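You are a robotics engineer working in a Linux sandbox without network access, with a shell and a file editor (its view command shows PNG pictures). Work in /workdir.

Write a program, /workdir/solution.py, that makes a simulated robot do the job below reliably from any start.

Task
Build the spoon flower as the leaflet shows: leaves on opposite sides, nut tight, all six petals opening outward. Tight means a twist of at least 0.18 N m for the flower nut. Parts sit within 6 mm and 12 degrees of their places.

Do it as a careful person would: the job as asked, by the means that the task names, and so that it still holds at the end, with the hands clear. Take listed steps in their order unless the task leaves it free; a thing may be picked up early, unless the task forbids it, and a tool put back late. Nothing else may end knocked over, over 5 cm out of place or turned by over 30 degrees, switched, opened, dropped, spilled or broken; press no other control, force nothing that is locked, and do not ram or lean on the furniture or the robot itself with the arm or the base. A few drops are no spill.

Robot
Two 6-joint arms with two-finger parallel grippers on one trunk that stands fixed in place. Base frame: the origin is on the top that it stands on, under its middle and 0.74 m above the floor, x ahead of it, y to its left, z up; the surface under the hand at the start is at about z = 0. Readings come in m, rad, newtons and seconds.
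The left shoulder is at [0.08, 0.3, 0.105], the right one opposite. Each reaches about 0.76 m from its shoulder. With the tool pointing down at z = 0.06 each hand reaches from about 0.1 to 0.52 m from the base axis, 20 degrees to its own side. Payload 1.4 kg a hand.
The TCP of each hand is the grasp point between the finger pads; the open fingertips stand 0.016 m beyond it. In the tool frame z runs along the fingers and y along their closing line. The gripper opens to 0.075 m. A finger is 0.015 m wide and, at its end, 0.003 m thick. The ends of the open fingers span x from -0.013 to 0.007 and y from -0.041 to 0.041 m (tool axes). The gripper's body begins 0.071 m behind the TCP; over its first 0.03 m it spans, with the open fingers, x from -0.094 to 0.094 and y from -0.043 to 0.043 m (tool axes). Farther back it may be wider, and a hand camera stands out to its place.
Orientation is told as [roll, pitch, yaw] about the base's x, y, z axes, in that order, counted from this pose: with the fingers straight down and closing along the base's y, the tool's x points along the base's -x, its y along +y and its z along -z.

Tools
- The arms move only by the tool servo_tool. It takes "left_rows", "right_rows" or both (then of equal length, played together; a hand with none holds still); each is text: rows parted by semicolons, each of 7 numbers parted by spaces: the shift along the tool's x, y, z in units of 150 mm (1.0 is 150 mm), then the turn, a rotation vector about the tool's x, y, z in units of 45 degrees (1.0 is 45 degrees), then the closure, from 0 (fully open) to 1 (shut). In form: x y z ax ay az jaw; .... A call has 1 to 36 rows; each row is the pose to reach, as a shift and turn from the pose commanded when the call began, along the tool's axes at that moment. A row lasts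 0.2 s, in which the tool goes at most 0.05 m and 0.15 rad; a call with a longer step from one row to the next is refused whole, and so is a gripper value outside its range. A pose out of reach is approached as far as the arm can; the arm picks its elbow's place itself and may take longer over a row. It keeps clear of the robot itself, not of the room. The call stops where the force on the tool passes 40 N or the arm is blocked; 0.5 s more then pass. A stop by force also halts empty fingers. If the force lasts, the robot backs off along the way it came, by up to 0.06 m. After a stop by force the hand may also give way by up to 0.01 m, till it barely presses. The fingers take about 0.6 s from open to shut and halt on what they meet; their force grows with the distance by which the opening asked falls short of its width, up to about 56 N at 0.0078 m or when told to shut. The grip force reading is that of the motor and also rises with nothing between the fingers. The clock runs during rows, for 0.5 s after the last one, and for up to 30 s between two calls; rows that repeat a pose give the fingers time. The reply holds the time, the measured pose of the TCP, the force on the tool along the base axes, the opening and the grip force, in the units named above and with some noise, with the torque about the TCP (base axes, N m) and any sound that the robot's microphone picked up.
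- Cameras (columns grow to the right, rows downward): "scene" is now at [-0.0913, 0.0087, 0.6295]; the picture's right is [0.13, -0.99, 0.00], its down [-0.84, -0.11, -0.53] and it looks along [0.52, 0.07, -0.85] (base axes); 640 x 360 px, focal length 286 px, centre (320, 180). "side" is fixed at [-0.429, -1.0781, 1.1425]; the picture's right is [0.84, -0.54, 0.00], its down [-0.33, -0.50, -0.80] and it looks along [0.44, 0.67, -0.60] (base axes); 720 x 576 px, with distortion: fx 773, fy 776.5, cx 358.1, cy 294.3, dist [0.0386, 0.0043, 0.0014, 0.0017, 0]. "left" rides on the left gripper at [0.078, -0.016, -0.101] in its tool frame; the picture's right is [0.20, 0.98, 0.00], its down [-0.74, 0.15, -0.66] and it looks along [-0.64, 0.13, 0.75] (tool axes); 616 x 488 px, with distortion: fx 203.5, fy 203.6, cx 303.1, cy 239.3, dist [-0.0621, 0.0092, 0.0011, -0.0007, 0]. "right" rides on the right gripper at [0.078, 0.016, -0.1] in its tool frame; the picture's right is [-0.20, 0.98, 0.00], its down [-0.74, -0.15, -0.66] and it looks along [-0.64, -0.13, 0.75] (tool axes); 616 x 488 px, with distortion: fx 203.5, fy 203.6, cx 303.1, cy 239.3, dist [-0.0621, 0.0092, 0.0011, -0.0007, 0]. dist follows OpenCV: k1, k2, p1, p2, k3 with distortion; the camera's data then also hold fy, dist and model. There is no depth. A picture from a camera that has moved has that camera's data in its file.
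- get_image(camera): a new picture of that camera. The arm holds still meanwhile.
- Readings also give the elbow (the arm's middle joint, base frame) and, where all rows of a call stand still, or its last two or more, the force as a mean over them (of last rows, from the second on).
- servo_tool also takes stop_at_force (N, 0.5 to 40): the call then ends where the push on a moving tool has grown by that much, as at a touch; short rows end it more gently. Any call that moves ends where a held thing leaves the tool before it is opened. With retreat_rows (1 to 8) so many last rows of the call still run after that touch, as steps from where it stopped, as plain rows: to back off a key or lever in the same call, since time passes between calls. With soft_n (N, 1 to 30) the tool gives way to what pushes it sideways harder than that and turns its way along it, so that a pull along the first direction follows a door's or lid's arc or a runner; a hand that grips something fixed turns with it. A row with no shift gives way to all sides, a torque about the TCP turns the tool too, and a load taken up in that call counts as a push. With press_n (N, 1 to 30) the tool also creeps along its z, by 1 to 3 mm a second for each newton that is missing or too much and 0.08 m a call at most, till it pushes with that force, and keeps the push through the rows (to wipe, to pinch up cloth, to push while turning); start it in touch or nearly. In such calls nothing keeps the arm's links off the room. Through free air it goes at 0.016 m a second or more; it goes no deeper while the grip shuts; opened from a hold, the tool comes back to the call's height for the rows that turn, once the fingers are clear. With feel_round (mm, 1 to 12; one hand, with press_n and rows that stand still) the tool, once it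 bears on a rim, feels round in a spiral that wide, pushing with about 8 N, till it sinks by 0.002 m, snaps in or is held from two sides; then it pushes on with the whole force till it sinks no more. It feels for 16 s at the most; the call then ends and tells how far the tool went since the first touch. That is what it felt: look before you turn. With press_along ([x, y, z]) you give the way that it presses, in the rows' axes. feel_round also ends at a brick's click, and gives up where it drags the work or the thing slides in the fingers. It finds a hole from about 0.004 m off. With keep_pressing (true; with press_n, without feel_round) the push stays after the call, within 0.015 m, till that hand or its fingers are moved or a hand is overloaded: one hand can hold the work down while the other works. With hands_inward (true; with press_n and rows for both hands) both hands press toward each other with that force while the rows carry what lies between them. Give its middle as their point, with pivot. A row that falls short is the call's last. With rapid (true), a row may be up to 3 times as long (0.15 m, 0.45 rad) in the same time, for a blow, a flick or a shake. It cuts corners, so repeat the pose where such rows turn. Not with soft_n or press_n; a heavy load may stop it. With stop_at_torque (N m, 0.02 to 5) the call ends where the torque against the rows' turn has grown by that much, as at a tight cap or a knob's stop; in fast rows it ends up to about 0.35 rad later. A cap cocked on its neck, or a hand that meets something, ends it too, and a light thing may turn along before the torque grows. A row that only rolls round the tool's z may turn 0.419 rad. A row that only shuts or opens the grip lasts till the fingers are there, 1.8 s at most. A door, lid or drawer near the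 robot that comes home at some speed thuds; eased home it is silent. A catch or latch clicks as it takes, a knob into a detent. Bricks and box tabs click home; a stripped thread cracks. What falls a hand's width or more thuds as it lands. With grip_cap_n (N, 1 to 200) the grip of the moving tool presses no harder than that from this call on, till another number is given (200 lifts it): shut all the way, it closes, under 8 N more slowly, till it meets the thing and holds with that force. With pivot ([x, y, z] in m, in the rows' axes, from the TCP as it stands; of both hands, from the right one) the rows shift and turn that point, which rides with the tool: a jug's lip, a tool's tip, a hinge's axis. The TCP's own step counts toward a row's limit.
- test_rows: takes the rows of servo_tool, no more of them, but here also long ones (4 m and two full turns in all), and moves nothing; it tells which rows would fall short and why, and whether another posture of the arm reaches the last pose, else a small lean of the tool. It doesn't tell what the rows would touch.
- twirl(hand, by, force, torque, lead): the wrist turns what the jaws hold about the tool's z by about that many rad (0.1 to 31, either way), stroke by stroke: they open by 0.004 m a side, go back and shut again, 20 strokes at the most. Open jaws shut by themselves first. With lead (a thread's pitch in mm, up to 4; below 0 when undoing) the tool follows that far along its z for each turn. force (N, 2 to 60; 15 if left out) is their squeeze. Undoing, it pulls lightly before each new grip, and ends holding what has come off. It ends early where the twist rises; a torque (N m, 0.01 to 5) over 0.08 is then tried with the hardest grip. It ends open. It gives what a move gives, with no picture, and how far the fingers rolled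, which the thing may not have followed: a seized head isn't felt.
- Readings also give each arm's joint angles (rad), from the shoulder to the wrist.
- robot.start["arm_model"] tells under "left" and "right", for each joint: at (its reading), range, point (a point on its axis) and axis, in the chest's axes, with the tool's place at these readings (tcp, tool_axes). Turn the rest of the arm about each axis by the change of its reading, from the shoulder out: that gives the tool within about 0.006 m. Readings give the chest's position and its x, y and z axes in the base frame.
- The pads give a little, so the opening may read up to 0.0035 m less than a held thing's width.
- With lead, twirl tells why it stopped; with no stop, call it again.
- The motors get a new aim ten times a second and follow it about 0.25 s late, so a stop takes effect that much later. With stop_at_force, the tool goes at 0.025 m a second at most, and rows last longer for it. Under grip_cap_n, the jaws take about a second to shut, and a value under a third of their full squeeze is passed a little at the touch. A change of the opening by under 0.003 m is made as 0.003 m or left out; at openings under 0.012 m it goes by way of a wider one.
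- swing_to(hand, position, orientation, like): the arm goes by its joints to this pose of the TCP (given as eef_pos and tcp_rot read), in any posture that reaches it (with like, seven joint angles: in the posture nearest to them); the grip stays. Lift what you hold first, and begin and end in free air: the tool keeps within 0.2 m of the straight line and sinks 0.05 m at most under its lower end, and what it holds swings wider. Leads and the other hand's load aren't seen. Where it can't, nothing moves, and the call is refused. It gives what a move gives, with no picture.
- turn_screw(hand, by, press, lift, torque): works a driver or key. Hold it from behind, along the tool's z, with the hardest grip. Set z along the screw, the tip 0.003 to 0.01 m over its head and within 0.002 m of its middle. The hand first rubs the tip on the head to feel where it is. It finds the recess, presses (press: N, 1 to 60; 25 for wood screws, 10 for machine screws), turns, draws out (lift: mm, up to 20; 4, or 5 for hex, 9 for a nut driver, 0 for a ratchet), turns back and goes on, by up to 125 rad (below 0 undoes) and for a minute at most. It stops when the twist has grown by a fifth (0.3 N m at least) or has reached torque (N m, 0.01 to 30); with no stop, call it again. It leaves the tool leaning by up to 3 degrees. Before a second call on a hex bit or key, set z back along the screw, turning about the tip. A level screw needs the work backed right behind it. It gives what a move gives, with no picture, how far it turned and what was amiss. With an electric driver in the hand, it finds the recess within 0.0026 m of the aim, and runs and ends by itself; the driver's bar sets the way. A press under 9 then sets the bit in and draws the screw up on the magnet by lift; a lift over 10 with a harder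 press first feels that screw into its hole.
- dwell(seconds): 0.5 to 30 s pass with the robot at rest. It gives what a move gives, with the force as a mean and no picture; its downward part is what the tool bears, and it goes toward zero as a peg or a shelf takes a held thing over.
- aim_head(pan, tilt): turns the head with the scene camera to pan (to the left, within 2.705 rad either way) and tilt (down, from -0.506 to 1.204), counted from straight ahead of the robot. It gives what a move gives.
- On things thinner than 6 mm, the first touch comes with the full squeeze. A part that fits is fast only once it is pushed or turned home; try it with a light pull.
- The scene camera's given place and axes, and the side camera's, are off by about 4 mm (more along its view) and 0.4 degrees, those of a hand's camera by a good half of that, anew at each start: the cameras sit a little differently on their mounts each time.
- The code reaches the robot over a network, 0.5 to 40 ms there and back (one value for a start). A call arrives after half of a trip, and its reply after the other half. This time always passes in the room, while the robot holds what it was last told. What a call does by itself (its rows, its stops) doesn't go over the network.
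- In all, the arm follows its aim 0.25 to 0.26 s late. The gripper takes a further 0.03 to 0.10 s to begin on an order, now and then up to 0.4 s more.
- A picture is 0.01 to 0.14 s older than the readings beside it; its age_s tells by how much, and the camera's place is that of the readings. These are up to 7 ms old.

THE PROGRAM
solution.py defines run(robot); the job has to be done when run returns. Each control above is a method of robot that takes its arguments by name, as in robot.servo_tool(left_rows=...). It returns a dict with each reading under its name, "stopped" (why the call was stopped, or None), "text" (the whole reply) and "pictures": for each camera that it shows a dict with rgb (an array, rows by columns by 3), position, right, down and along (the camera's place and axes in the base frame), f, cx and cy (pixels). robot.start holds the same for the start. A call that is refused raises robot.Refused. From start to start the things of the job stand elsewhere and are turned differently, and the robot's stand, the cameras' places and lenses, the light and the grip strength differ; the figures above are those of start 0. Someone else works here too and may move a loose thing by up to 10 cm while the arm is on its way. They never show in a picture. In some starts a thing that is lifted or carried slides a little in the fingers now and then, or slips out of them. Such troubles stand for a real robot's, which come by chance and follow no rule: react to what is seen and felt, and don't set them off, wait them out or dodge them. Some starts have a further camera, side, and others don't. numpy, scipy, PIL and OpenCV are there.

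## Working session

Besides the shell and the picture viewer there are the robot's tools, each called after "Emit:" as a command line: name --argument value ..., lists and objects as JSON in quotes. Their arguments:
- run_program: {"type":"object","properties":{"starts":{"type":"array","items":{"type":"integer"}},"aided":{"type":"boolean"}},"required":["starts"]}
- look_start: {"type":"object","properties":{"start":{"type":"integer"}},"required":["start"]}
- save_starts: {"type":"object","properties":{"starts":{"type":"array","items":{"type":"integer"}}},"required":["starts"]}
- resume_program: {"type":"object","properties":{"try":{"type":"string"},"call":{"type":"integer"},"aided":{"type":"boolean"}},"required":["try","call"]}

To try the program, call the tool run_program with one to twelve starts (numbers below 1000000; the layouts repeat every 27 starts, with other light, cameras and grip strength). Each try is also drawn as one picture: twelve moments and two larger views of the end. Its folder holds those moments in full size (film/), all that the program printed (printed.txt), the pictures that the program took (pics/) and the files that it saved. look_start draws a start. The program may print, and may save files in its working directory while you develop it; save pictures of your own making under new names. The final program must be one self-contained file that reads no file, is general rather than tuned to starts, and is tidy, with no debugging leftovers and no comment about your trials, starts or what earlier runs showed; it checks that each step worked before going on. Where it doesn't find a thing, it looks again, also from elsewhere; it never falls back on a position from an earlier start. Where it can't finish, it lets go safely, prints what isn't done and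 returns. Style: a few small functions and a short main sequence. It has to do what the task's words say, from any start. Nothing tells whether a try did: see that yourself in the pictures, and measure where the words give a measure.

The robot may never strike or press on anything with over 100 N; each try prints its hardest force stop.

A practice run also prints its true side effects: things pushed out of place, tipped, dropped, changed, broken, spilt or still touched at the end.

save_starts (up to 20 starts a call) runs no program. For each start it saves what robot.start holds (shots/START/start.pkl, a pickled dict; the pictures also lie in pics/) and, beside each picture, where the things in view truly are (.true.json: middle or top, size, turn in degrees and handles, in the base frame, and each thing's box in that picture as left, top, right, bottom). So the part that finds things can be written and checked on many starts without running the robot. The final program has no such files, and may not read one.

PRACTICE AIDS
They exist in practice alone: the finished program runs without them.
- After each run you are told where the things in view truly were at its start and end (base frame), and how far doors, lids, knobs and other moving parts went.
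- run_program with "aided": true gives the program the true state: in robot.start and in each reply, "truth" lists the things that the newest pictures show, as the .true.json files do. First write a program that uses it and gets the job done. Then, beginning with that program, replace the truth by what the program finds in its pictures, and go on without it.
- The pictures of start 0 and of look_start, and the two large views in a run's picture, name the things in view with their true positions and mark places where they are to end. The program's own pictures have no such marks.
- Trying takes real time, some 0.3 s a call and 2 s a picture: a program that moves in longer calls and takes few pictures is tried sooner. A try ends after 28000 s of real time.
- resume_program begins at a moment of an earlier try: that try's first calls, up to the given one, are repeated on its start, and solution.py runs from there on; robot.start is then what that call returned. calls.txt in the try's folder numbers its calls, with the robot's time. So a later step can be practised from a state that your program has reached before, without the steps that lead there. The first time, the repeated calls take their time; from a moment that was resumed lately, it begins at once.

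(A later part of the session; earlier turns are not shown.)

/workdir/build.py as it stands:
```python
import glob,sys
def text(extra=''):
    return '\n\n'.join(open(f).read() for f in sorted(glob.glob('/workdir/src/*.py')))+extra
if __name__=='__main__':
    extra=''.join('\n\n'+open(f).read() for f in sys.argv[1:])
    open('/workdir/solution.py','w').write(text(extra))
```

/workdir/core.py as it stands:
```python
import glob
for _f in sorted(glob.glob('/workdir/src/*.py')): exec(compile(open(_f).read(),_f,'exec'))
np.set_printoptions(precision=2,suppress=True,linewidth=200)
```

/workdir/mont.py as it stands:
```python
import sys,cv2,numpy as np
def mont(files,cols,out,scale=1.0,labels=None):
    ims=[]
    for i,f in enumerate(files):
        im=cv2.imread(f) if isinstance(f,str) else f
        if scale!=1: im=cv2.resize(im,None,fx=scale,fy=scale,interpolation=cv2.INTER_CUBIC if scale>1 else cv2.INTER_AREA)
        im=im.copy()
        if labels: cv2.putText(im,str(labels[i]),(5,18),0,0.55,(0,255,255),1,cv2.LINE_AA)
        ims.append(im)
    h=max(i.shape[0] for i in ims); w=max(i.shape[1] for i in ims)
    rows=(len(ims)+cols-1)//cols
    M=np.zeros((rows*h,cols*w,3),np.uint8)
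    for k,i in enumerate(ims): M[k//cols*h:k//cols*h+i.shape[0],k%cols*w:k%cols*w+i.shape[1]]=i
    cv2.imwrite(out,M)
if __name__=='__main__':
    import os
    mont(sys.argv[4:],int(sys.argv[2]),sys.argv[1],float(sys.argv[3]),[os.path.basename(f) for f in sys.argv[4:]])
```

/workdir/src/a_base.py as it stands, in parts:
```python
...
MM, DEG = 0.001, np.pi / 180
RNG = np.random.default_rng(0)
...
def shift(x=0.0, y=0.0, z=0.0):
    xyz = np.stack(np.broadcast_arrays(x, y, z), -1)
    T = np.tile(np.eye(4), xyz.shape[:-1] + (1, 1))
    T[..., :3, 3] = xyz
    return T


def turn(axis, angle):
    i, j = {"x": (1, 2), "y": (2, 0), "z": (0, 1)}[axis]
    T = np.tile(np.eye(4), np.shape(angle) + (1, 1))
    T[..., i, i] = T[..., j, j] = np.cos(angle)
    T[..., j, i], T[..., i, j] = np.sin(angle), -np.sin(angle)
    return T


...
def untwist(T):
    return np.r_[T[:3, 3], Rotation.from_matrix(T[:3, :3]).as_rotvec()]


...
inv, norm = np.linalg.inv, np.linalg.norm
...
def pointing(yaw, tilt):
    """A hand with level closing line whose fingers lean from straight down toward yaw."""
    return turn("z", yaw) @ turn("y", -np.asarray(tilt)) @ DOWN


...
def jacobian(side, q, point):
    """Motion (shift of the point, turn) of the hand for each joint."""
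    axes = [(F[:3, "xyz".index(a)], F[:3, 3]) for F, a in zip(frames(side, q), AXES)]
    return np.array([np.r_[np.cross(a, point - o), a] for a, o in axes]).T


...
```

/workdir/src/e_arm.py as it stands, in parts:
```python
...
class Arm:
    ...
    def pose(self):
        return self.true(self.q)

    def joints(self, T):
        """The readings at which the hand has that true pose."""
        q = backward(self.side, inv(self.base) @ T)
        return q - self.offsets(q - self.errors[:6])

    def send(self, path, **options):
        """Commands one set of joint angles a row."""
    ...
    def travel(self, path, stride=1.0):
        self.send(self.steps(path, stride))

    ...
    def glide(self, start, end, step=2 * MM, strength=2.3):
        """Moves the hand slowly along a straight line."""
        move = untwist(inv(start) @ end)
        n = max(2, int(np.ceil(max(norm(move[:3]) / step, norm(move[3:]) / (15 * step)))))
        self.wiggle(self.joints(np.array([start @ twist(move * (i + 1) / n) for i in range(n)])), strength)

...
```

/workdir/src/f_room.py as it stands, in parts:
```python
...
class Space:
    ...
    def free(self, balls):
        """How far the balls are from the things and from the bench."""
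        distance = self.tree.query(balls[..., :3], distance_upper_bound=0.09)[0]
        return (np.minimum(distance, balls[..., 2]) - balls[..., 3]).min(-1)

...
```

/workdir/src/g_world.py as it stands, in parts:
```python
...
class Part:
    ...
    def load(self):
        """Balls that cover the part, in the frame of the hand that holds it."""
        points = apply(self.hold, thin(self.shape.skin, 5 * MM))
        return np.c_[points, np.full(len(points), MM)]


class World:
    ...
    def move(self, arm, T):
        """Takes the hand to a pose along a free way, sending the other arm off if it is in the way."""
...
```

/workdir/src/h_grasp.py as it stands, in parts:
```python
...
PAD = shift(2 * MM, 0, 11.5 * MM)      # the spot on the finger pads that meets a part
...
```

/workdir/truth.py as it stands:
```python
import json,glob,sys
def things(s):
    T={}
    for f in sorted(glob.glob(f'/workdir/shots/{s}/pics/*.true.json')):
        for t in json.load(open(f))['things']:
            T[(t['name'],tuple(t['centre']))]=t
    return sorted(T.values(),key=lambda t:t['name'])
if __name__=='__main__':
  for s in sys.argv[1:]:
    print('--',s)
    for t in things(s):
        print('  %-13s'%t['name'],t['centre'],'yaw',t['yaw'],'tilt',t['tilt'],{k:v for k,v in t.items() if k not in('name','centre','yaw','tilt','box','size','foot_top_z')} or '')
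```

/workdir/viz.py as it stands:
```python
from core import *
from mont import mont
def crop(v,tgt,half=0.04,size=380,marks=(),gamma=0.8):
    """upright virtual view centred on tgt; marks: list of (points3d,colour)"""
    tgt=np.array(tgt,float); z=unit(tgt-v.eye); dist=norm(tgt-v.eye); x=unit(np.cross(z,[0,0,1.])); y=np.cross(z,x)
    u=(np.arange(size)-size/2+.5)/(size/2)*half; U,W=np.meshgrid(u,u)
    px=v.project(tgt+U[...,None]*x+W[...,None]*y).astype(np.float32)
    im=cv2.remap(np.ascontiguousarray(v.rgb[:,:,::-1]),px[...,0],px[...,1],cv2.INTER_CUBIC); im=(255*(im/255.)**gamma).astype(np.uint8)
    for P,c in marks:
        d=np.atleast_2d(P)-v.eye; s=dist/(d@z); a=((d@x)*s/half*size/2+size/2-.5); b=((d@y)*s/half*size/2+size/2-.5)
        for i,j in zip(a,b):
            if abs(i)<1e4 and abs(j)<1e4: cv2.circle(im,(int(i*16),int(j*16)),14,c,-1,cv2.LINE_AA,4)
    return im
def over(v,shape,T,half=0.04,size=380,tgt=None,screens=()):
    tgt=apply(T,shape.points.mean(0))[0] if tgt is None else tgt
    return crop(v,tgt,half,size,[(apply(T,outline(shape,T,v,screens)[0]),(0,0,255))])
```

```bash
cd /workdir; cat > t9.py <<'E'
from truth import things
import numpy as np
D={}
for s in range(27):
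    T=things(s); st=[t for t in T if t['name']=='flower stand']; 
    row=[]
    for t in T:
        if t['name'] in('stem sleeve','spoon leaf','petal holder','centre disc','flower nut','spoon petal'):
            c=np.array(t['centre'][:2]); l=np.hypot(*(c-[.06,.3])); r=np.hypot(*(c-[.06,-.3])); D.setdefault(t['name'],[]).append((min(l,r),l,r))
    pb=[t for t in T if t['name']=='petal board']
    print(s,[(t['centre'][:2],t['yaw']) for t in st],[(t['centre'][:2],t['yaw']) for t in pb],len([t for t in T if t['name'] in D]),end=' | ' if s%2==0 else '\n')
print()
for k,v in D.items():
    v=np.array(v); print(k,len(v),'min',np.percentile(v[:,0],[0,5,25,50,75,90,95,100]).round(2),'left>0.55: %.2f'%(v[:,1]>0.55).mean())
E
python3 t9.py
```

```text
0 [] [([0.379, 0.256], -83.0)] 14 | 1 [] [] 14
2 [] [] 14 | 3 [] [([0.37, 0.28], -90.0)] 14
4 [] [] 14 | 5 [] [([0.335, 0.232], -91.0)] 14
6 [] [([0.325, 0.213], -84.0)] 14 | 7 [] [] 14
8 [] [] 14 | 9 [] [([0.37, 0.28], -90.0)] 14
10 [] [([0.355, 0.287], -92.0)] 14 | 11 [] [] 14
12 [] [([0.32, 0.28], -90.0)] 14 | 13 [] [([0.37, 0.28], -90.0)] 14
14 [] [([0.325, 0.248], -96.0)] 14 | 15 [] [([0.366, 0.259], -88.0)] 14
16 [] [([0.378, 0.233], -90.0)] 14 | 17 [] [([0.363, 0.231], -94.0)] 14
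18 [] [] 14 | 19 [] [([0.37, 0.23], -90.0)] 14
20 [] [] 14 | 21 [] [] 14
22 [] [] 14 | 23 [] [([0.374, 0.289], -91.0)] 14
24 [] [([0.32, 0.23], -90.0)] 14 | 25 [] [([0.37, 0.28], -90.0)] 14
26 [] [] 14 | 
centre disc 27 min [0.13 0.18 0.23 0.29 0.39 0.47 0.49 0.49] left>0.55: 0.30
flower nut 27 min [0.11 0.12 0.19 0.25 0.32 0.46 0.48 0.48] left>0.55: 0.04
petal holder 27 min [0.12 0.15 0.3  0.41 0.48 0.51 0.57 0.6 ] left>0.55: 0.41
spoon leaf 54 min [0.12 0.15 0.23 0.3  0.39 0.44 0.46 0.5 ] left>0.55: 0.17
spoon petal 162 min [0.1  0.13 0.25 0.31 0.43 0.46 0.49 0.65] left>0.55: 0.01
stem sleeve 81 min [0.08 0.14 0.24 0.33 0.42 0.48 0.51 0.53] left>0.55: 0.17
```

```bash
cd /workdir; cat > x1.py <<'E'
def main(w,L,R):
    global WIGGLE
    W0=WIGGLE.copy()
    for r,tilt in ((0.6,35),(0.48,10),(0.3,0)):
        U=shift(0.06,0.3,0.1)@turn('z',-68*DEG)@shift(r)@pointing(0,tilt*DEG); w.move(L,U)
        for m in ([1,1,1,1,1,1],[1,1.4,1,1,1,1],[1,1.8,1,1,1,1],[1,1.4,1.4,1,1,1],[1,1.4,-1,1,1,1],[1.3,1.8,1.4,1.2,1,1]):
            WIGGLE=W0*m; E=[]; P=[]; B0=U
            for dz in (5,10,15,10,5,0):
                B=shift(z=-dz*MM)@U; L.glide(B0,B); B0=B; E.append((L.q-L.joints(B))/DEG); P.append((L.pose-B)[:3,3]/MM)
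            E=np.array(E);P=np.array(P); print(r,m,'mean',E.mean(0)[:4],'sd',E.std(0)[:4],'z',P[:,2].round(1))
E
python3 build.py xlib.py x1.py; timeout 300 python3 mock.py 25 | tail -2
```

```text
15 partsTraceback (most recent call last):
  File "/workdir/mock.py", line 34, in <module>
    m=Mock(int(sys.argv[1])); t=time.time(); runpy.run_path('/workdir/solution.py')['run'](m); print('calls',m.calls,'sim',m.t,'real',time.time()-t)
                                             ~~~~~~~~~~~~~~~~~~~~~~~~~~~~~~~~~~~~~~~~~~~~~^^^
  File "/workdir/solution.py", line 889, in run
    try: main(w,w.left,w.right)
         ~~~~^^^^^^^^^^^^^^^^^^
  File "/workdir/solution.py", line 898, in main
    U=shift(0.06,0.3,0.1)@turn('z',-68*DEG)@shift(r)@pointing(0,tilt*DEG); w.move(L,U)
                                                                           ~~~~~~^^^^^
  File "/workdir/solution.py", line 729, in move
    raise Failed(f"the {arm.side} arm has no room where it is to go")
<run_path>.Failed: the left arm has no room where it is to go
```

```bash
cd /workdir; sed -i 's/((0.6,35),(0.48,10),(0.3,0))/((0.6,50),(0.48,20),(0.3,0))/' x1.py; python3 build.py xlib.py x1.py; timeout 300 python3 mock.py 25 2>&1| tail -2
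```

```text
0.3 [1.3, 1.8, 1.4, 1.2, 1, 1] mean [-0.  0. -0.  0.] sd [0.   0.   0.01 0.07] z [ 0.  -0.   0.  -0.1 -0.   0. ]
calls 117 sim 239.29999999999956 real 2.570189952850342
```

Emit:
resume_program --try "022_start25" --call 161 --aided true

```text
start 25: the program ran to its end; ended at 577 s after 114 calls; force stops 0; side effects: none; picture: runs/024_start25/film.png
truly, at the start (base frame, m): stem sleeve middle [0.086, 0.112, 0.018], turned 22.0 degrees; stem sleeve middle [0.141, 0.072, 0.018], turned -142.0 degrees; stem sleeve middle [0.304, -0.023, 0.028], turned 31.0 degrees; spoon leaf middle [0.197, 0.145, 0.012], turned 96.0 degrees; spoon leaf middle [0.434, -0.151, 0.022], turned 9.0 degrees; petal holder middle [0.315, -0.252, 0.009], turned -32.0 degrees; centre disc middle [0.519, -0.215, 0.004], turned -156.0 degrees; spoon petal middle [0.496, 0.159, 0.003], turned -26.0 degrees; spoon petal middle [0.246, 0.361, 0.007], turned 100.0 degrees; spoon petal middle [0.519, 0.287, 0.004], turned 118.0 degrees; spoon petal middle [0.389, 0.23, 0.011], turned 91.0 degrees; spoon petal middle [0.431, 0.383, 0.003], turned 166.0 degrees; spoon petal middle [0.452, 0.284, 0.013], turned -15.0 degrees; flower nut middle [0.462, 0.095, 0.013], turned -166.0 degrees; spool nut middle [0.38, -0.4, 0.098], turned -90.0 degrees; petal board middle [0.37, 0.28, 0.012], turned -90.0 degrees
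truly, at the end (base frame, m): stem sleeve middle [0.359, 0.095, 0.135], turned 149.0 degrees; stem sleeve middle [0.36, 0.095, 0.086], turned -79.0 degrees; stem sleeve middle [0.36, 0.095, 0.038], turned 59.0 degrees; spoon leaf middle [0.326, 0.115, 0.126], turned 150.0 degrees; spoon leaf middle [0.394, 0.075, 0.079], turned -30.0 degrees; petal holder middle [0.315, -0.252, 0.009], turned -32.0 degrees; centre disc middle [0.519, -0.215, 0.004], turned -156.0 degrees; spoon petal middle [0.496, 0.159, 0.003], turned -26.0 degrees; spoon petal middle [0.246, 0.361, 0.007], turned 100.0 degrees; spoon petal middle [0.519, 0.287, 0.004], turned 118.0 degrees; spoon petal middle [0.389, 0.23, 0.011], turned 91.0 degrees; spoon petal middle [0.431, 0.383, 0.003], turned 166.0 degrees; spoon petal middle [0.452, 0.284, 0.013], turned -15.0 degrees; flower nut middle [0.462, 0.095, 0.013], turned -166.0 degrees; flower stand middle [0.36, 0.095, 0.095], turned -90.0 degrees; stem parts board middle [0.363, -0.072, 0.011], turned -92.0 degrees
15 parts
0.6 [1, 1, 1, 1, 1, 1] mean [ 0.12 -0.74  0.33  0.02] sd [0.04 0.12 0.44 0.49] z [ 6.6  7.   9.3  4.1  3.6 -0.2]
0.6 [1, 1.4, 1, 1, 1, 1] mean [ 0.09 -0.47  0.42 -0.02] sd [0.04 0.21 0.33 0.44] z [ 4.3  4.4  5.7  0.8 -1.1 -3. ]
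0.6 [1, 1.8, 1, 1, 1, 1] mean [ 0.09 -0.07  0.06  0.23] sd [0.04 0.23 0.56 0.6 ] z [ 2.3  1.9  5.5 -0.6 -4.8 -6.9]
0.6 [1, 1.4, 1.4, 1, 1, 1] mean [ 0.13  0.13  0.4  -0.1 ] sd [0.03 0.07 0.48 0.5 ] z [-2.7 -5.1  0.6 -3.1 -6.8 -6.3]
0.6 [1, 1.4, -1, 1, 1, 1] mean [ 0.11  0.08  0.83 -0.33] sd [0.04 0.07 0.44 0.49] z [-4.1 -9.1 -3.4 -6.4 -3.3 -8.5]
0.6 [1.3, 1.8, 1.4, 1.2, 1, 1] mean [ 0.11  0.13  0.44 -0.22] sd [0.02 0.12 0.24 0.31] z [-5.6 -1.7 -1.3 -3.8 -6.  -4.4]
0.48 [1, 1, 1, 1, 1, 1] mean [ 0.07  0.87  0.29 -0.05] sd [0.01 0.22 0.42 0.32] z [ -9.5  -8.2  -6.9 -10.   -9.1  -6.9]
0.48 [1, 1.4, 1, 1, 1, 1] mean [ 0.11  0.46  0.4  -0.09] sd [0.03 0.2  0.4  0.35] z [-5.1 -8.1 -4.9 -7.1 -6.7 -2.5]
0.48 [1, 1.8, 1, 1, 1, 1] mean [0.13 0.38 0.38 0.03] sd [0.02 0.21 0.41 0.33] z [-2.4 -6.6 -6.6 -5.6 -3.5 -5.2]
0.48 [1, 1.4, 1.4, 1, 1, 1] mean [ 0.14  0.27  0.52 -0.22] sd [0.03 0.14 0.31 0.32] z [-3.  -4.5 -6.1 -7.4 -3.1 -3.6]
0.48 [1, 1.4, -1, 1, 1, 1] mean [ 0.07  0.18  0.48 -0.14] sd [0.05 0.21 0.31 0.11] z [-6.4 -4.1 -5.8 -2.5 -3.4 -0.7]
0.48 [1.3, 1.8, 1.4, 1.2, 1, 1] mean [0.06 0.19 0.29 0.05] sd [0.03 0.14 0.43 0.34] z [-2.1 -0.6 -3.  -5.2 -3.9 -3.5]
0.3 [1, 1, 1, 1, 1, 1] mean [ 0.08  0.25  0.21 -0.  ] sd [0.04 0.1  0.47 0.25] z [-0.3  0.2  0.5 -3.6 -4.2 -4.4]
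0.3 [1, 1.4, 1, 1, 1, 1] mean [ 0.08  0.21  0.19 -0.02] sd [0.02 0.09 0.54 0.26] z [ 0.3  0.4  1.2 -2.9 -4.3 -4.9]
0.3 [1, 1.8, 1, 1, 1, 1] mean [0.11 0.29 0.12 0.08] sd [0.04 0.11 0.5  0.21] z [ 0.6  0.5  0.7 -3.8 -4.  -4.7]
0.3 [1, 1.4, 1.4, 1, 1, 1] mean [0.1  0.29 0.15 0.  ] sd [0.04 0.1  0.34 0.2 ] z [-0.7 -0.7  0.3 -3.  -3.2 -4.3]
0.3 [1, 1.4, -1, 1, 1, 1] mean [0.16 0.26 0.2  0.22] sd [0.1  0.1  0.48 0.34] z [-1.2  0.4  1.7 -3.2 -4.4 -4.1]
0.3 [1.3, 1.8, 1.4, 1.2, 1, 1] mean [0.1  0.29 0.21 0.05] sd [0.03 0.12 0.31 0.16] z [-0.7 -0.2 -0.3 -3.6 -3.9 -3.9]
```

```bash
cd /workdir; cat > x1.py <<'E'
def main(w,L,R):
    out={}; sg=np.array([1,1,-1,1,1,1])
    for r,z,tilt in ((0.6,0.12,50),(0.48,0.12,20),(0.3,0.22,35)):
        U=shift(0.06,0.3,z)@turn('z',-68*DEG)@shift(r)@pointing(0,tilt*DEG); w.move(L,U); q=L.joints(U)
        for A in (0,1.0,1.5,2.0,2.5,3.0,4.0):
            for d in (1,-1):
                L.send([q+d*sg*3*DEG]*2,rapid=True); L.send([q+d*sg*k*DEG for k in (2,1,0)]); E=[(L.q-q)/DEG]
                for first in (1,1,-1,1,-1)[:5 if A else 0]:
                    L.send([q+first*(-1)**i*sg*A*DEG*np.array([.5,1,1,1,1,1]) for i in range(4)]+[q],rapid=True); E.append((L.q-q)/DEG)
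                out[r,A,d]=np.array(E)*sg
    pickle.dump(out,open('/workdir/dither.pkl','wb'))
E
python3 build.py xlib.py x1.py; timeout 300 python3 mock.py 25 2>&1| tail -2
```

```text
15 parts
calls 273 sim 366.7 real 2.557934045791626
```

Emit:
resume_program --try "022_start25" --call 161 --aided true

```text
start 25: the program ran to its end; ended at 713 s after 270 calls; force stops 0; side effects: none; picture: runs/025_start25/film.png
truly, at the start (base frame, m): stem sleeve middle [0.086, 0.112, 0.018], turned 22.0 degrees; stem sleeve middle [0.141, 0.072, 0.018], turned -142.0 degrees; stem sleeve middle [0.304, -0.023, 0.028], turned 31.0 degrees; spoon leaf middle [0.197, 0.145, 0.012], turned 96.0 degrees; spoon leaf middle [0.434, -0.151, 0.022], turned 9.0 degrees; petal holder middle [0.315, -0.252, 0.009], turned -32.0 degrees; centre disc middle [0.519, -0.215, 0.004], turned -156.0 degrees; spoon petal middle [0.496, 0.159, 0.003], turned -26.0 degrees; spoon petal middle [0.246, 0.361, 0.007], turned 100.0 degrees; spoon petal middle [0.519, 0.287, 0.004], turned 118.0 degrees; spoon petal middle [0.389, 0.23, 0.011], turned 91.0 degrees; spoon petal middle [0.431, 0.383, 0.003], turned 166.0 degrees; spoon petal middle [0.452, 0.284, 0.013], turned -15.0 degrees; flower nut middle [0.462, 0.095, 0.013], turned -166.0 degrees; spool nut middle [0.38, -0.4, 0.098], turned -90.0 degrees; petal board middle [0.37, 0.28, 0.012], turned -90.0 degrees
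truly, at the end (base frame, m): stem sleeve middle [0.359, 0.095, 0.135], turned 149.0 degrees; stem sleeve middle [0.36, 0.095, 0.086], turned -79.0 degrees; stem sleeve middle [0.36, 0.095, 0.038], turned 59.0 degrees; spoon leaf middle [0.326, 0.115, 0.126], turned 150.0 degrees; spoon leaf middle [0.394, 0.075, 0.079], turned -30.0 degrees; petal holder middle [0.315, -0.252, 0.009], turned -32.0 degrees; centre disc middle [0.519, -0.215, 0.004], turned -156.0 degrees; spoon petal middle [0.496, 0.159, 0.003], turned -26.0 degrees; spoon petal middle [0.246, 0.361, 0.007], turned 100.0 degrees; spoon petal middle [0.519, 0.287, 0.004], turned 118.0 degrees; spoon petal middle [0.389, 0.23, 0.011], turned 91.0 degrees; spoon petal middle [0.431, 0.383, 0.003], turned 166.0 degrees; spoon petal middle [0.452, 0.284, 0.013], turned -15.0 degrees; flower nut middle [0.462, 0.095, 0.013], turned -166.0 degrees; spool nut middle [0.38, -0.4, 0.098], turned -90.0 degrees; flower stand middle [0.36, 0.095, 0.095], turned -90.0 degrees
15 parts
```

```bash
cd /workdir; python3 -c "
import pickle,numpy as np
o=pickle.load(open('dither.pkl','rb'))
for (r,A,d),E in o.items():
    if A in(1.0,): continue
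    print(r,A,'%+d'%d,' | '.join(' '.join('%3d'%round(x*10) for x in E[:,j]) for j in range(6)))
"
```

```text
0.6 0 +1   3 |  15 |   3 |   7 |  11 |  10
0.6 0 -1  -2 | -12 | -15 | -15 |  -8 |  -9
0.6 1.5 +1   2   2   1   1   2   1 |  18  12  12  12   8   8 |   2   0   0   0  -5  -5 |   8   0   0   1  -1  -1 |  10   3   1   0   2   1 |   9   0  -1  -1   0   1
0.6 1.5 -1  -3  -1  -1  -1  -2  -1 | -14  -7  -7  -6  -6  -6 | -17  -3  -3  -4  -2  -4 | -15  -1  -1  -2  -1  -2 | -10  -1  -1   1  -1   0 |  -9  -1   0   0  -1   0
0.6 2.0 +1   3   0   1   0   1   1 |  18  12  13  10   8   7 |   9   4   5   3  -5  -2 |  11   4   3   4  -1   0 |  10   0  -1  -1   2   0 |   8  -1  -2   0  -2   2
0.6 2.0 -1  -1  -2  -1   1   0   0 | -15  -3  -3  -2  -3  -3 | -11  -1  -1   2 -12  -2 | -11   0   0   3  -3   0 |  -9  -2  -1   2   0   2 |  -9  -3  -2   1  -1   1
0.6 2.5 +1   3   0   0   1   0  -1 |  14   8   7   5   4   4 |  12   0   1  -3  -4  -4 |  13   4   3   2   1   1 |   7  -2  -1   4  -1   2 |   6  -3  -3   3  -3   2
0.6 2.5 -1  -3   1   0   1   0   1 | -11  -5   1   0   2   2 | -20  -4   4  -4  -7   2 | -17  -4   3   0  -4   0 | -11  -1  -2   3  -2   3 |  -8  -4  -4   2  -3   3
0.6 3.0 +1   3   0  -2   2  -2   1 |  17   6   0   0  -1   0 |  16 -12 -17  -3  -9   2 |  16  -6  -8  -2  -5   4 |  11  -3  -3   6  -4   3 |  10  -4  -5   4  -5   3
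0.6 3.0 -1  -4  -2  -3   1  -1  -1 | -14  -3  -1  -1   0   0 | -16 -14  -8  -4 -10 -11 | -12 -10  -6  -1  -5  -3 | -10  -4  -4   4  -4   3 | -10  -6  -5   4  -5   3
0.6 4.0 +1   2  -1  -2   4  -3   2 |  11  -2  -7   3   0   2 |  12 -16 -27   4  -9   3 |  15  -9 -14   0  -6   5 |   7  -5  -6  10  -6   7 |   7  -7  -7   7  -9   6
0.6 4.0 -1  -3   0   0   3  -2   4 | -13   2  -1   0  -4   6 | -16  -6 -13  -2 -20  13 | -14  -6  -6   2 -11   8 | -10  -3  -5   8  -6  10 | -10  -6  -6   6  -7   7
0.48 0 +1   3 |  18 |   3 |   7 |  10 |   9
0.48 0 -1  -2 | -13 | -12 |  -9 |  -9 |  -7
0.48 1.5 +1   3   0   1   1   1   1 |  18   8   7   6   5   5 |   8  -3  -5  -8 -12  -9 |  10   0  -2  -4  -6  -3 |  10   2   1   1   1   1 |  10   1   0   0   0   1
0.48 1.5 -1  -4  -1  -1   0   0   0 | -13  -6  -6  -5  -5  -4 | -13  -3  -9  -2  -3   0 | -11  -1  -4   0   0   2 | -10  -1   0   1   0   1 | -10  -1  -1   1   1   2
0.48 2.0 +1   2   0   0   1   0   1 |  17   7   3   0   0   2 |  17  -4 -11 -15 -12   1 |  14  -2  -4  -5  -6   2 |   6   0   0   2   1   4 |   7  -3  -2   2  -2   3
0.48 2.0 -1  -3   0   0   0   0   1 | -15  -5  -4  -6  -3  -3 | -15  -2  -1 -11   0 -10 | -11   0   1  -4   1  -3 | -10  -1   1   2   0   2 |  -9  -2   1   1  -2   2
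0.48 2.5 +1   3   1  -1   1  -1   0 |  14   3   2   1   2   0 |   0  -8  -7  -5  -3  -6 |   4  -3  -4  -1  -4   0 |   8   0  -2   3  -2   2 |   8  -2  -3   2  -4   2
0.48 2.5 -1  -2   0   0   0   1   0 | -12   3   2   2   3   3 | -10  -9 -10  -1  -5  -8 | -12  -5  -6   0  -4  -3 |  -9  -1  -1   3   0   3 |  -8  -3  -3   1  -3   2
0.48 3.0 +1   2   0  -1   1   0   2 |  11   0  -2   0  -5  -2 |   6 -16 -16   2 -24  -3 |   9  -8  -9   4 -11   1 |  10  -3  -4   4  -2   6 |   7  -4  -4   3  -4   5
0.48 3.0 -1  -2  -1  -1   0  -1   1 | -10  -1  -2  -3  -1  -1 | -13 -12  -8  -8  -9  -3 | -11  -4  -4   0  -6   0 |  -8  -3  -3   5  -3   5 |  -7  -6  -5   3  -5   3
0.48 4.0 +1   3  -1   0   3  -2   2 |  14  -5  -2   0 -10  -4 |  13 -17 -10   2 -26  -4 |  10 -10  -5   5 -13   3 |   7  -5  -5   7  -5   8 |   8  -7  -5   6  -9   5
0.48 4.0 -1  -3  -1   0   4   0   3 | -13  -7  -9 -10  -3   3 | -20 -24 -26 -22  -4   3 | -12 -16 -16  -7  -5   2 |  -9  -6  -3   8  -4   8 | -10  -7  -5   6  -5   7
0.3 0 +1   5 |  10 |  12 |  15 |  10 |  11
0.3 0 -1  -3 |  -8 | -16 | -12 |  -8 |  -7
0.3 1.5 +1   2   2   2   2   0   2 |   6   5  -1   0  -1  -1 |   7   6   1   1  -1  -1 |  10   6   3   3   0   0 |   7   3   3   2   0   1 |   7   2   1   1  -2   0
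0.3 1.5 -1  -4   1   0   1  -1   0 |  -9  -1  -1  -1  -1  -1 | -16  -3  -3  -3  -4  -3 | -10   0   0  -1  -1   0 |  -8   2   0   1   1   2 |  -9   0  -1   1   0   0
0.3 2.0 +1   3  -1   1   1   1   3 |   8   0   0   2   0   1 |   9   1  -1  -4  -3  -3 |  11   4   1   0   1   1 |   8  -1  -2   4   1   3 |   9  -1  -2   3   0   2
0.3 2.0 -1  -6   0  -1   2   1   2 |  -8  -2  -1   3  -2   1 | -16  -4  -3  -2  -3  -5 | -11  -2  -1   0  -1  -2 | -10  -2  -1   2   0   1 | -10  -2  -1   1  -1   2
0.3 2.5 +1   6  -1   0   2   0   2 |   6  -3  -4   3  -4   3 |   7  -1  -3  -2  -4  -3 |  11   2   0   2  -1  -1 |  10   0  -1   5  -1   4 |   9  -3  -2   4  -1   3
0.3 2.5 -1  -5   0  -1   4   2   0 |  -5  -3  -6   5  -4   5 | -12  -2  -6  -1  -3  -1 |  -9  -1  -2   0   0   1 |  -9  -1  -2   5   1   2 |  -9  -3  -5   2  -1   2
0.3 3.0 +1   5  -1   1   2   2   4 |   8  -5  -8   3  -5   7 |  11  -5  -9  -1  -5   1 |  12  -1  -5   3  -2   3 |   9  -2  -1   4  -1   7 |   9  -3  -4   2  -2   6
0.3 3.0 -1  -2   0   1   2   1   4 |  -8  -7  -3   4  -5   5 | -14  -8  -1   0  -4   0 | -10  -5  -1   2  -2   3 |  -7  -2  -1   5  -2   7 |  -8  -5  -3   4  -3   6
0.3 4.0 +1   5  -1  -1   3   1   5 |   5 -10 -10   8  -7   9 |   8 -15 -10   5  -9   5 |  13  -8  -6   6  -5   5 |   8  -4  -3   8  -4   9 |   8  -7  -5   8  -6   8
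0.3 4.0 -1  -4  -1   0   5  -1   4 |  -8 -12 -12   8  -9  10 | -15 -13 -13   3 -10   9 | -11  -7  -7   4  -7   8 | -10  -6  -3   8  -4   7 |  -8  -7  -6   8  -6   7
```

```bash
cd /workdir; cat > x1.py <<'E'
def nudge(a,T,A0,tries=10,log=None):
    goal=a.joints(T); out=[]
    for i in range(tries):
        miss=goal-a.q; d=np.sign(miss)*(abs(miss)>0.06*DEG); k=(d>0).astype(int); j=np.arange(6); before=a.q
        amp=A0[k,j]+np.minimum(abs(miss),1*DEG)*1.6
        a.send([a.q+d*amp,goal],rapid=True); moved=(a.q-before)*d
        A0[k,j]+=abs(d)*np.clip(np.where(moved<0.04*DEG,0.2*DEG,(np.minimum(abs(miss),1*DEG)*0.8-moved)*0.7),-0.4*DEG,0.3*DEG)
        out.append(norm((a.pose-T)[:3,3])/MM); log.append((miss,d*amp,a.q-before))
    return out
def main(w,L,R):
    log=[]
    for r,z,tilt in ((0.6,0.12,50),(0.48,0.12,20),(0.3,0.22,35)):
        A0=np.tile([0.5,1.3,1.3,1.2,1.1,1.1],(2,1))*DEG
        U=shift(0.06,0.3,z)@turn('z',-68*DEG)@shift(r)@pointing(0,tilt*DEG); w.move(L,U)
        for k in range(7):
            T=shift(*RNG.normal(0,0.008,3))@U; L.travel([L.joints(T)]); e=norm((L.pose-T)[:3,3])/MM
            print(r,round(e,1),np.round(nudge(L,T,A0,8,log),1),((L.joints(T)-L.q)/DEG).round(1))
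        print(A0.ravel()/DEG)
    pickle.dump(log,open('/workdir/pulse.pkl','wb'))
E
python3 build.py xlib.py x1.py; timeout 300 python3 mock.py 25 2>&1| tail -2
```

```text
[0.37 1.3  1.3  1.17 1.01 0.99 0.37 1.3  1.3  1.17 0.99 0.98]
calls 198 sim 178.80000000000052 real 2.7170116901397705
```

Emit:
resume_program --try "022_start25" --call 161 --aided true

```text
start 25: the program ran to its end; ended at 521 s after 195 calls; force stops 0; side effects: none; picture: runs/026_start25/film.png
truly, at the start (base frame, m): stem sleeve middle [0.086, 0.112, 0.018], turned 22.0 degrees; stem sleeve middle [0.141, 0.072, 0.018], turned -142.0 degrees; stem sleeve middle [0.304, -0.023, 0.028], turned 31.0 degrees; spoon leaf middle [0.197, 0.145, 0.012], turned 96.0 degrees; spoon leaf middle [0.434, -0.151, 0.022], turned 9.0 degrees; petal holder middle [0.315, -0.252, 0.009], turned -32.0 degrees; centre disc middle [0.519, -0.215, 0.004], turned -156.0 degrees; spoon petal middle [0.496, 0.159, 0.003], turned -26.0 degrees; spoon petal middle [0.246, 0.361, 0.007], turned 100.0 degrees; spoon petal middle [0.519, 0.287, 0.004], turned 118.0 degrees; spoon petal middle [0.389, 0.23, 0.011], turned 91.0 degrees; spoon petal middle [0.431, 0.383, 0.003], turned 166.0 degrees; spoon petal middle [0.452, 0.284, 0.013], turned -15.0 degrees; flower nut middle [0.462, 0.095, 0.013], turned -166.0 degrees; spool nut middle [0.38, -0.4, 0.098], turned -90.0 degrees; petal board middle [0.37, 0.28, 0.012], turned -90.0 degrees
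truly, at the end (base frame, m): stem sleeve middle [0.359, 0.095, 0.135], turned 149.0 degrees; stem sleeve middle [0.36, 0.095, 0.086], turned -79.0 degrees; stem sleeve middle [0.36, 0.095, 0.038], turned 59.0 degrees; spoon leaf middle [0.326, 0.115, 0.126], turned 150.0 degrees; spoon leaf middle [0.394, 0.075, 0.079], turned -30.0 degrees; petal holder middle [0.315, -0.252, 0.009], turned -32.0 degrees; centre disc middle [0.519, -0.215, 0.004], turned -156.0 degrees; spoon petal middle [0.496, 0.159, 0.003], turned -26.0 degrees; spoon petal middle [0.246, 0.361, 0.007], turned 100.0 degrees; spoon petal middle [0.519, 0.287, 0.004], turned 118.0 degrees; spoon petal middle [0.389, 0.23, 0.011], turned 91.0 degrees; spoon petal middle [0.431, 0.383, 0.003], turned 166.0 degrees; spoon petal middle [0.452, 0.284, 0.013], turned -15.0 degrees; flower nut middle [0.462, 0.095, 0.013], turned -166.0 degrees; spool nut middle [0.38, -0.4, 0.098], turned -90.0 degrees; roller guard middle [0.368, -0.53, 0.106], turned -90.0 degrees
15 parts
0.6 5.9 [1.5 1.8 2.5 2.5 2.5 2.2 1.6 1.1] [-0.   0.2 -0.3  0.2 -0.1 -0.2]
0.6 4.5 [4.2 3.9 4.  3.8 5.3 4.1 3.4 5.7] [ 0.  -0.  -0.8  0.1  0.  -0.1]
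0.6 18.9 [7.7 3.  2.9 1.7 2.7 3.  1.9 1.8] [ 0.   0.2 -0.1  0.1 -0.1 -0. ]
0.6 12.2 [4.2 3.3 1.4 0.6 0.9 0.4 1.  1.4] [ 0.1 -0.1  0.2  0.1  0.   0.1]
0.6 14.8 [1.7 0.9 1.  1.  0.8 0.4 1.5 1.1] [-0.   0.   0.   0.2  0.  -0. ]
0.6 14.6 [2.3 2.2 1.7 1.7 2.6 2.5 1.6 1.7] [-0.1 -0.  -0.  -0.2  0.   0.2]
0.6 14.8 [1.7 1.3 1.2 1.4 0.2 0.6 0.4 0.6] [ 0.  -0.   0.   0.  -0.1 -0.1]
[0.84 2.58 0.97 2.19 0.94 0.99 0.81 1.84 0.89 0.98 0.79 0.86]
0.48 6.5 [3.7 2.3 2.5 2.1 1.  1.4 5.6 1.8] [ 0.1 -0.2  0.7 -0.3 -0.1  0.1]
0.48 15.0 [10.2  8.3  4.3  4.8  4.6  2.5  0.7  0.8] [-0.1 -0.2  0.4 -0.1 -0.   0.1]
0.48 5.7 [2.9 3.  2.5 3.7 3.6 3.3 2.5 1.9] [-0.1  0.2 -0.6  0.2 -0.2 -0. ]
0.48 3.6 [1.1 0.4 0.5 0.3 0.5 0.6 1.4 1.2] [-0.1 -0.1  0.  -0.2  0.1  0.1]
0.48 5.3 [2.3 2.2 2.3 2.4 2.2 2.  3.5 2.4] [-0.2  0.1 -0.1 -0.3  0.2  0.1]
0.48 5.5 [5.6 1.9 2.4 2.8 3.2 2.5 2.  2.1] [ 0.1  0.3 -0.4  0.1 -0.2  0.1]
0.48 13.1 [6.6 4.7 2.1 1.2 3.6 1.6 5.8 6. ] [-0.   0.1 -1.3  0.3  0.3  0.1]
[0.66 2.51 1.28 0.92 1.12 1.   0.81 2.25 0.14 0.66 1.17 1.03]
0.3 2.4 [1.9 3.3 2.3 1.  0.9 0.7 0.6 0.5] [-0.1 -0.  -0.   0.  -0.1 -0. ]
0.3 10.1 [5.3 0.8 0.9 0.8 0.9 0.7 1.8 1.7] [ 0.1 -0.3  0.  -0.  -0.   0. ]
0.3 5.9 [2.1 1.9 1.2 0.9 0.5 0.5 0.7 0.4] [-0.   0.   0.   0.  -0.1  0. ]
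0.3 2.5 [3.  2.2 1.4 1.4 1.3 1.4 2.3 1. ] [ 0.2 -0.1  0.   0.1  0.1 -0. ]
0.3 4.2 [1.5 1.  1.6 1.6 1.6 0.8 0.5 0.5] [ 0.  -0.   0.1 -0.   0.   0.1]
0.3 7.4 [2.3 1.3 1.3 1.3 1.3 1.2 1.3 1.6] [-0.1  0.1 -0.3  0.  -0.2 -0.2]
0.3 3.4 [3.4 2.1 1.6 1.4 1.2 0.6 1.8 1.5] [ 0.  -0.1  0.3 -0.1 -0.1 -0.1]
[0.57 1.58 1.29 1.33 0.86 0.82 0.94 0.65 1.47 1.12 1.06 0.97]
```

```bash
cd /workdir; cat > t10.py <<'E'
import pickle,numpy as np,cv2
L=np.degrees(np.array(pickle.load(open('pulse.pkl','rb')))); print(L.shape)
im=np.full((900,1800,3),255,np.uint8)
for p in range(3):
    for j in range(6):
        o=np.array([300*j+150,300*p+150]); cv2.line(im,(o[0]-140,o[1]),(o[0]+140,o[1]),(200,200,200)); cv2.line(im,(o[0],o[1]-140),(o[0],o[1]+140),(200,200,200))
        for t in(-3,-2,-1,1,2,3): cv2.line(im,(o[0]+35*t,o[1]-3),(o[0]+35*t,o[1]+3),(0,0,0))
        for t in(-1,-.5,.5,1): cv2.line(im,(o[0]-3,int(o[1]+90*t)),(o[0]+3,int(o[1]+90*t)),(0,0,0))
        for m,a,d in L[56*p:56*p+56]:
            c=np.clip(a[1]/3,-1,1); cv2.circle(im,(int(o[0]+35*a[j]),int(o[1]-90*d[j])),3,(int(127-127*c),60,int(127+127*c)),-1)
cv2.imwrite('v/b.png',im)
E
python3 t10.py
```

```text
(168, 3, 6)
```

View /workdir/v/b.png

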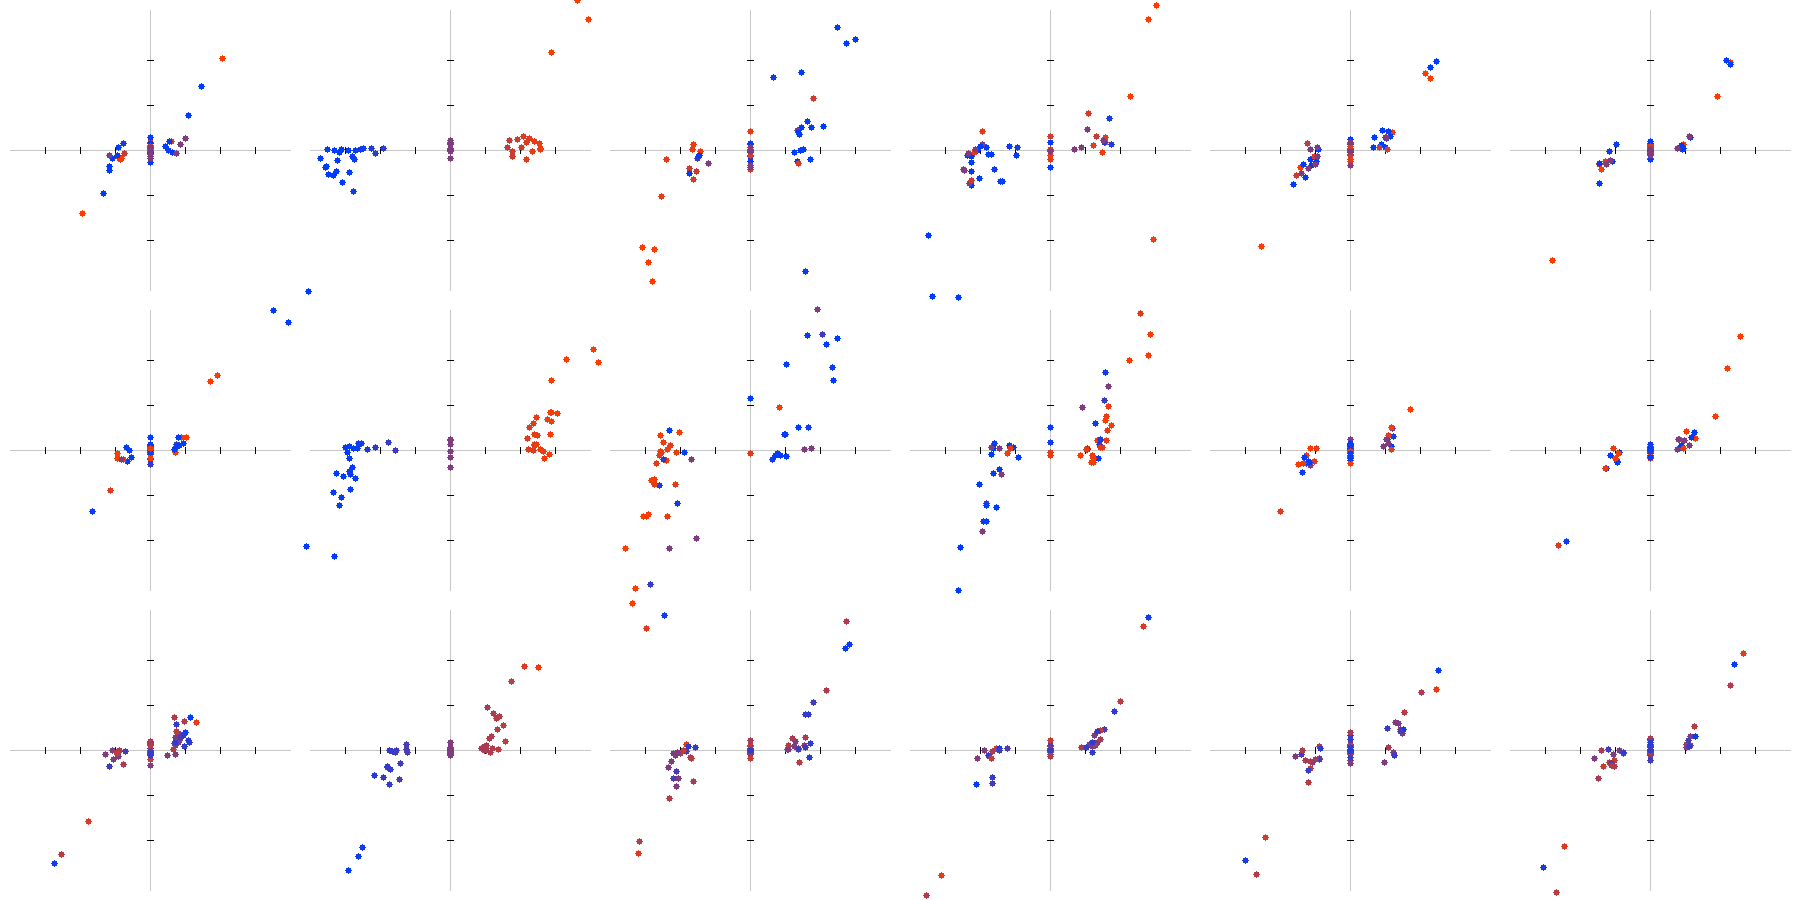

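```bash
cd /workdir; cat > x1.py <<'E'
def step(a,T,J3=0.6):
    P=T@PAD; now=a.pose@PAD; miss=np.r_[P[:3,3]-now[:3,3],untwist(P@inv(now))[3:]]; W=np.r_[1,1,1,[0.04]*3]
    J=jacobian(a.side,a.q,now[:3,3])*W[:,None]; free=np.ones(6,bool); least=np.array([.05,.12,J3,.06,.06,.1])*DEG
    for _ in range(4):
        d=np.zeros(6); d[free]=np.linalg.lstsq(J[:,free],miss*W,rcond=None)[0]; small=free&(abs(d)<least)
        if not small.any(): break
        free[np.argmin(np.where(small,abs(d)/least,9))]=False
    return d*(abs(d)>=least)
def nudge(a,T,A0,tries,log,mode):
    out=[]
    for i in range(tries):
        miss=step(a,T); d=np.sign(miss); k=(d>0).astype(int); j=np.arange(6); before=a.q; goal=a.q+miss
        amp=A0[k,j]+np.minimum(abs(miss),1*DEG)*np.array([1.2,1.4,0.6,1.3,1.4,1.4])
        if mode==0: a.send([a.q+d*amp,goal],rapid=True)
        else:
            wig=np.array([.8,0,0,1.6,1.5,1.5])*DEG; big=d*amp*[0,1,1,0,0,0]
            a.send([np.where(big!=0,a.q+big,goal+wig)]+[goal+wig*s for s in(-1,1,-.95,.9,-.8,0)],rapid=True)
        moved=(a.q-before)*d
        A0[k,j]+=abs(d)*np.clip(np.where(moved<0.05*DEG,0.2*DEG,(np.minimum(abs(miss),1*DEG)*0.9-moved)*0.4),-0.2*DEG,0.2*DEG)
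        out.append(norm((a.pose@PAD-T@PAD)[:3,3])/MM); log.append((miss,d*amp,a.q-before))
    return out
def main(w,L,R):
  log=[]
  for mode in (0,1):
    for r,z,tilt in ((0.6,0.12,50),(0.48,0.12,20),(0.3,0.22,35)):
        A0=np.tile([0.7,1.0+2*r*r*2,1.3,1.2,1.0,1.0],(2,1))*DEG
        U=shift(0.06,0.3,z)@turn('z',-68*DEG)@shift(r)@pointing(0,tilt*DEG); w.move(L,U)
        for k in range(6):
            T=shift(*RNG.normal(0,0.008,3))@U; L.travel([L.joints(T)]); e=norm((L.pose-T)[:3,3])/MM
            print(mode,r,round(e,1),np.round(nudge(L,T,A0,7,log,mode),1),round(norm(untwist(inv(T)@L.pose)[3:])/DEG,1))
        print(A0.ravel()/DEG)
    pickle.dump(log,open('/workdir/pulse.pkl','wb'))
E
python3 build.py xlib.py x1.py; timeout 300 python3 mock.py 25 2>&1| tail -2
```

```text
[0.66 1.36 1.3  1.19 0.97 0.98 0.68 1.36 1.3  1.19 0.97 0.98]
calls 300 sim 396.1999999999989 real 3.332892417907715
```

Emit:
resume_program --try "022_start25" --call 161 --aided true

```text
start 25: the program ran to its end; ended at 744 s after 297 calls; force stops 0; side effects: none; picture: runs/027_start25/film.png
truly, at the start (base frame, m): stem sleeve middle [0.086, 0.112, 0.018], turned 22.0 degrees; stem sleeve middle [0.141, 0.072, 0.018], turned -142.0 degrees; stem sleeve middle [0.304, -0.023, 0.028], turned 31.0 degrees; spoon leaf middle [0.197, 0.145, 0.012], turned 96.0 degrees; spoon leaf middle [0.434, -0.151, 0.022], turned 9.0 degrees; petal holder middle [0.315, -0.252, 0.009], turned -32.0 degrees; centre disc middle [0.519, -0.215, 0.004], turned -156.0 degrees; spoon petal middle [0.496, 0.159, 0.003], turned -26.0 degrees; spoon petal middle [0.246, 0.361, 0.007], turned 100.0 degrees; spoon petal middle [0.519, 0.287, 0.004], turned 118.0 degrees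; spoon petal middle [0.389, 0.23, 0.011], turned 91.0 degrees; spoon petal middle [0.431, 0.383, 0.003], turned 166.0 degrees; spoon petal middle [0.452, 0.284, 0.013], turned -15.0 degrees; flower nut middle [0.462, 0.095, 0.013], turned -166.0 degrees; spool nut middle [0.38, -0.4, 0.098], turned -90.0 degrees; petal board middle [0.37, 0.28, 0.012], turned -90.0 degrees
truly, at the end (base frame, m): stem sleeve middle [0.359, 0.095, 0.135], turned 149.0 degrees; stem sleeve middle [0.36, 0.095, 0.086], turned -79.0 degrees; stem sleeve middle [0.36, 0.095, 0.038], turned 59.0 degrees; spoon leaf middle [0.326, 0.115, 0.126], turned 150.0 degrees; spoon leaf middle [0.394, 0.075, 0.079], turned -30.0 degrees; petal holder middle [0.315, -0.252, 0.009], turned -32.0 degrees; centre disc middle [0.519, -0.215, 0.004], turned -156.0 degrees; spoon petal middle [0.496, 0.159, 0.003], turned -26.0 degrees; spoon petal middle [0.246, 0.361, 0.007], turned 100.0 degrees; spoon petal middle [0.519, 0.287, 0.004], turned 118.0 degrees; spoon petal middle [0.389, 0.23, 0.011], turned 91.0 degrees; spoon petal middle [0.431, 0.383, 0.003], turned 166.0 degrees; spoon petal middle [0.452, 0.284, 0.013], turned -15.0 degrees; flower nut middle [0.462, 0.095, 0.013], turned -166.0 degrees; spool nut middle [0.38, -0.4, 0.098], turned -90.0 degrees; roller guard middle [0.368, -0.53, 0.106], turned -90.0 degrees
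15 parts
0 0.6 5.7 [7.1 4.9 4.5 4.2 4.6 4.6 4.8] 0.6
0 0.6 4.5 [5.8 1.9 0.8 0.4 0.6 0.4 0.5] 0.2
0 0.6 19.2 [3.4 1.1 0.9 0.9 0.8 0.7 0.6] 0.2
0 0.6 5.8 [5.6 5.1 1.5 4.9 4.8 4.4 1.8] 0.3
0 0.6 13.3 [1.8 2.5 2.4 2.  1.3 0.2 8.9] 0.9
0 0.6 13.4 [2.7 3.  1.3 0.9 1.  0.8 0.6] 0.2
[1.01 3.12 1.68 1.85 1.35 0.96 1.16 1.92 1.45 1.02 1.26 0.93]
0 0.48 7.7 [1.2 1.8 1.  1.2 1.1 1.  1.3] 0.1
0 0.48 10.6 [3.1 2.9 1.9 0.8 0.7 0.7 0.7] 0.1
0 0.48 15.6 [4.9 0.7 0.7 2.1 3.2 1.6 1.2] 0.1
0 0.48 2.5 [2.7 3.2 2.4 3.3 2.  1.6 3.5] 0.8
0 0.48 5.3 [2.3 1.8 2.  2.1 1.5 2.6 1.4] 0.1
0 0.48 4.8 [7.2 3.3 3.1 3.7 1.9 1.4 3.9] 0.7
[0.62 2.51 1.68 1.89 1.11 0.89 1.07 2.07 1.81 0.82 1.13 1.21]
0 0.3 4.3 [2.6 2.3 1.8 1.3 1.  2.9 1.5] 0.7
0 0.3 4.3 [6.1 2.9 2.2 2.2 0.7 0.8 0.5] 0.2
0 0.3 2.2 [6.2 1.7 0.7 0.9 0.6 0.7 1.3] 0.6
0 0.3 10.6 [1.6 1.  0.4 0.5 0.5 0.7 0.4] 0.1
0 0.3 8.4 [1.9 1.6 1.  0.4 0.2 0.6 0.4] 0.4
0 0.3 2.6 [1.  0.6 0.8 0.6 0.7 0.5 0.5] 0.2
[1.13 1.5  1.51 1.81 1.01 0.77 1.46 0.98 1.72 1.1  1.38 1.05]
1 0.6 4.6 [2.9 1.3 1.3 1.4 2.2 1.5 1.3] 0.3
1 0.6 14.1 [1.1 1.5 2.  2.3 2.5 2.5 2.3] 0.3
1 0.6 14.8 [4.9 5.6 3.6 2.1 3.8 4.  2. ] 0.3
1 0.6 23.8 [7.3 2.3 4.2 2.5 2.8 2.6 2.5] 0.3
1 0.6 9.6 [7.4 7.  6.7 1.8 2.1 2.1 2.6] 0.4
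1 0.6 2.9 [0.9 1.1 0.8 0.8 0.9 0.6 0.6] 0.3
[1.37 2.59 2.18 3.06 1.32 0.97 3.31 2.45 1.33 1.3  1.9  1.6 ]
1 0.48 10.6 [2.6 2.3 2.4 2.3 2.3 1.3 2.2] 0.3
1 0.48 16.5 [7.8 3.2 3.  2.6 2.5 4.8 3.1] 0.3
1 0.48 14.3 [5.5 1.9 1.8 1.5 1.8 2.4 2.3] 0.3
1 0.48 8.0 [1.  1.3 1.5 1.8 1.7 2.  2.3] 0.2
1 0.48 13.4 [2.8 2.8 2.8 1.8 2.  1.9 1.3] 0.4
1 0.48 12.5 [1.9 2.4 2.4 3.2 5.1 1.8 4.2] 0.3
[0.89 2.39 0.53 4.21 1.83 0.86 3.72 2.18 1.05 0.23 1.56 3.19]
1 0.3 3.7 [5.5 1.9 2.3 2.2 2.1 2.3 2.3] 0.5
1 0.3 0.6 [2.4 2.1 1.8 1.5 1.7 1.5 2.1] 0.5
1 0.3 9.2 [4.  2.  2.  1.7 1.7 1.8 1.7] 0.5
1 0.3 10.8 [1.5 1.6 2.6 2.5 2.4 2.4 2. ] 0.1
1 0.3 9.5 [5.6 4.4 3.4 3.6 3.4 3.1 2.7] 0.2
1 0.3 4.1 [4.3 1.6 1.5 1.3 1.5 1.8 1.7] 0.7
[0.64 1.3  1.33 7.81 1.71 1.05 4.2  1.17 1.77 0.88 3.04 3.89]
```

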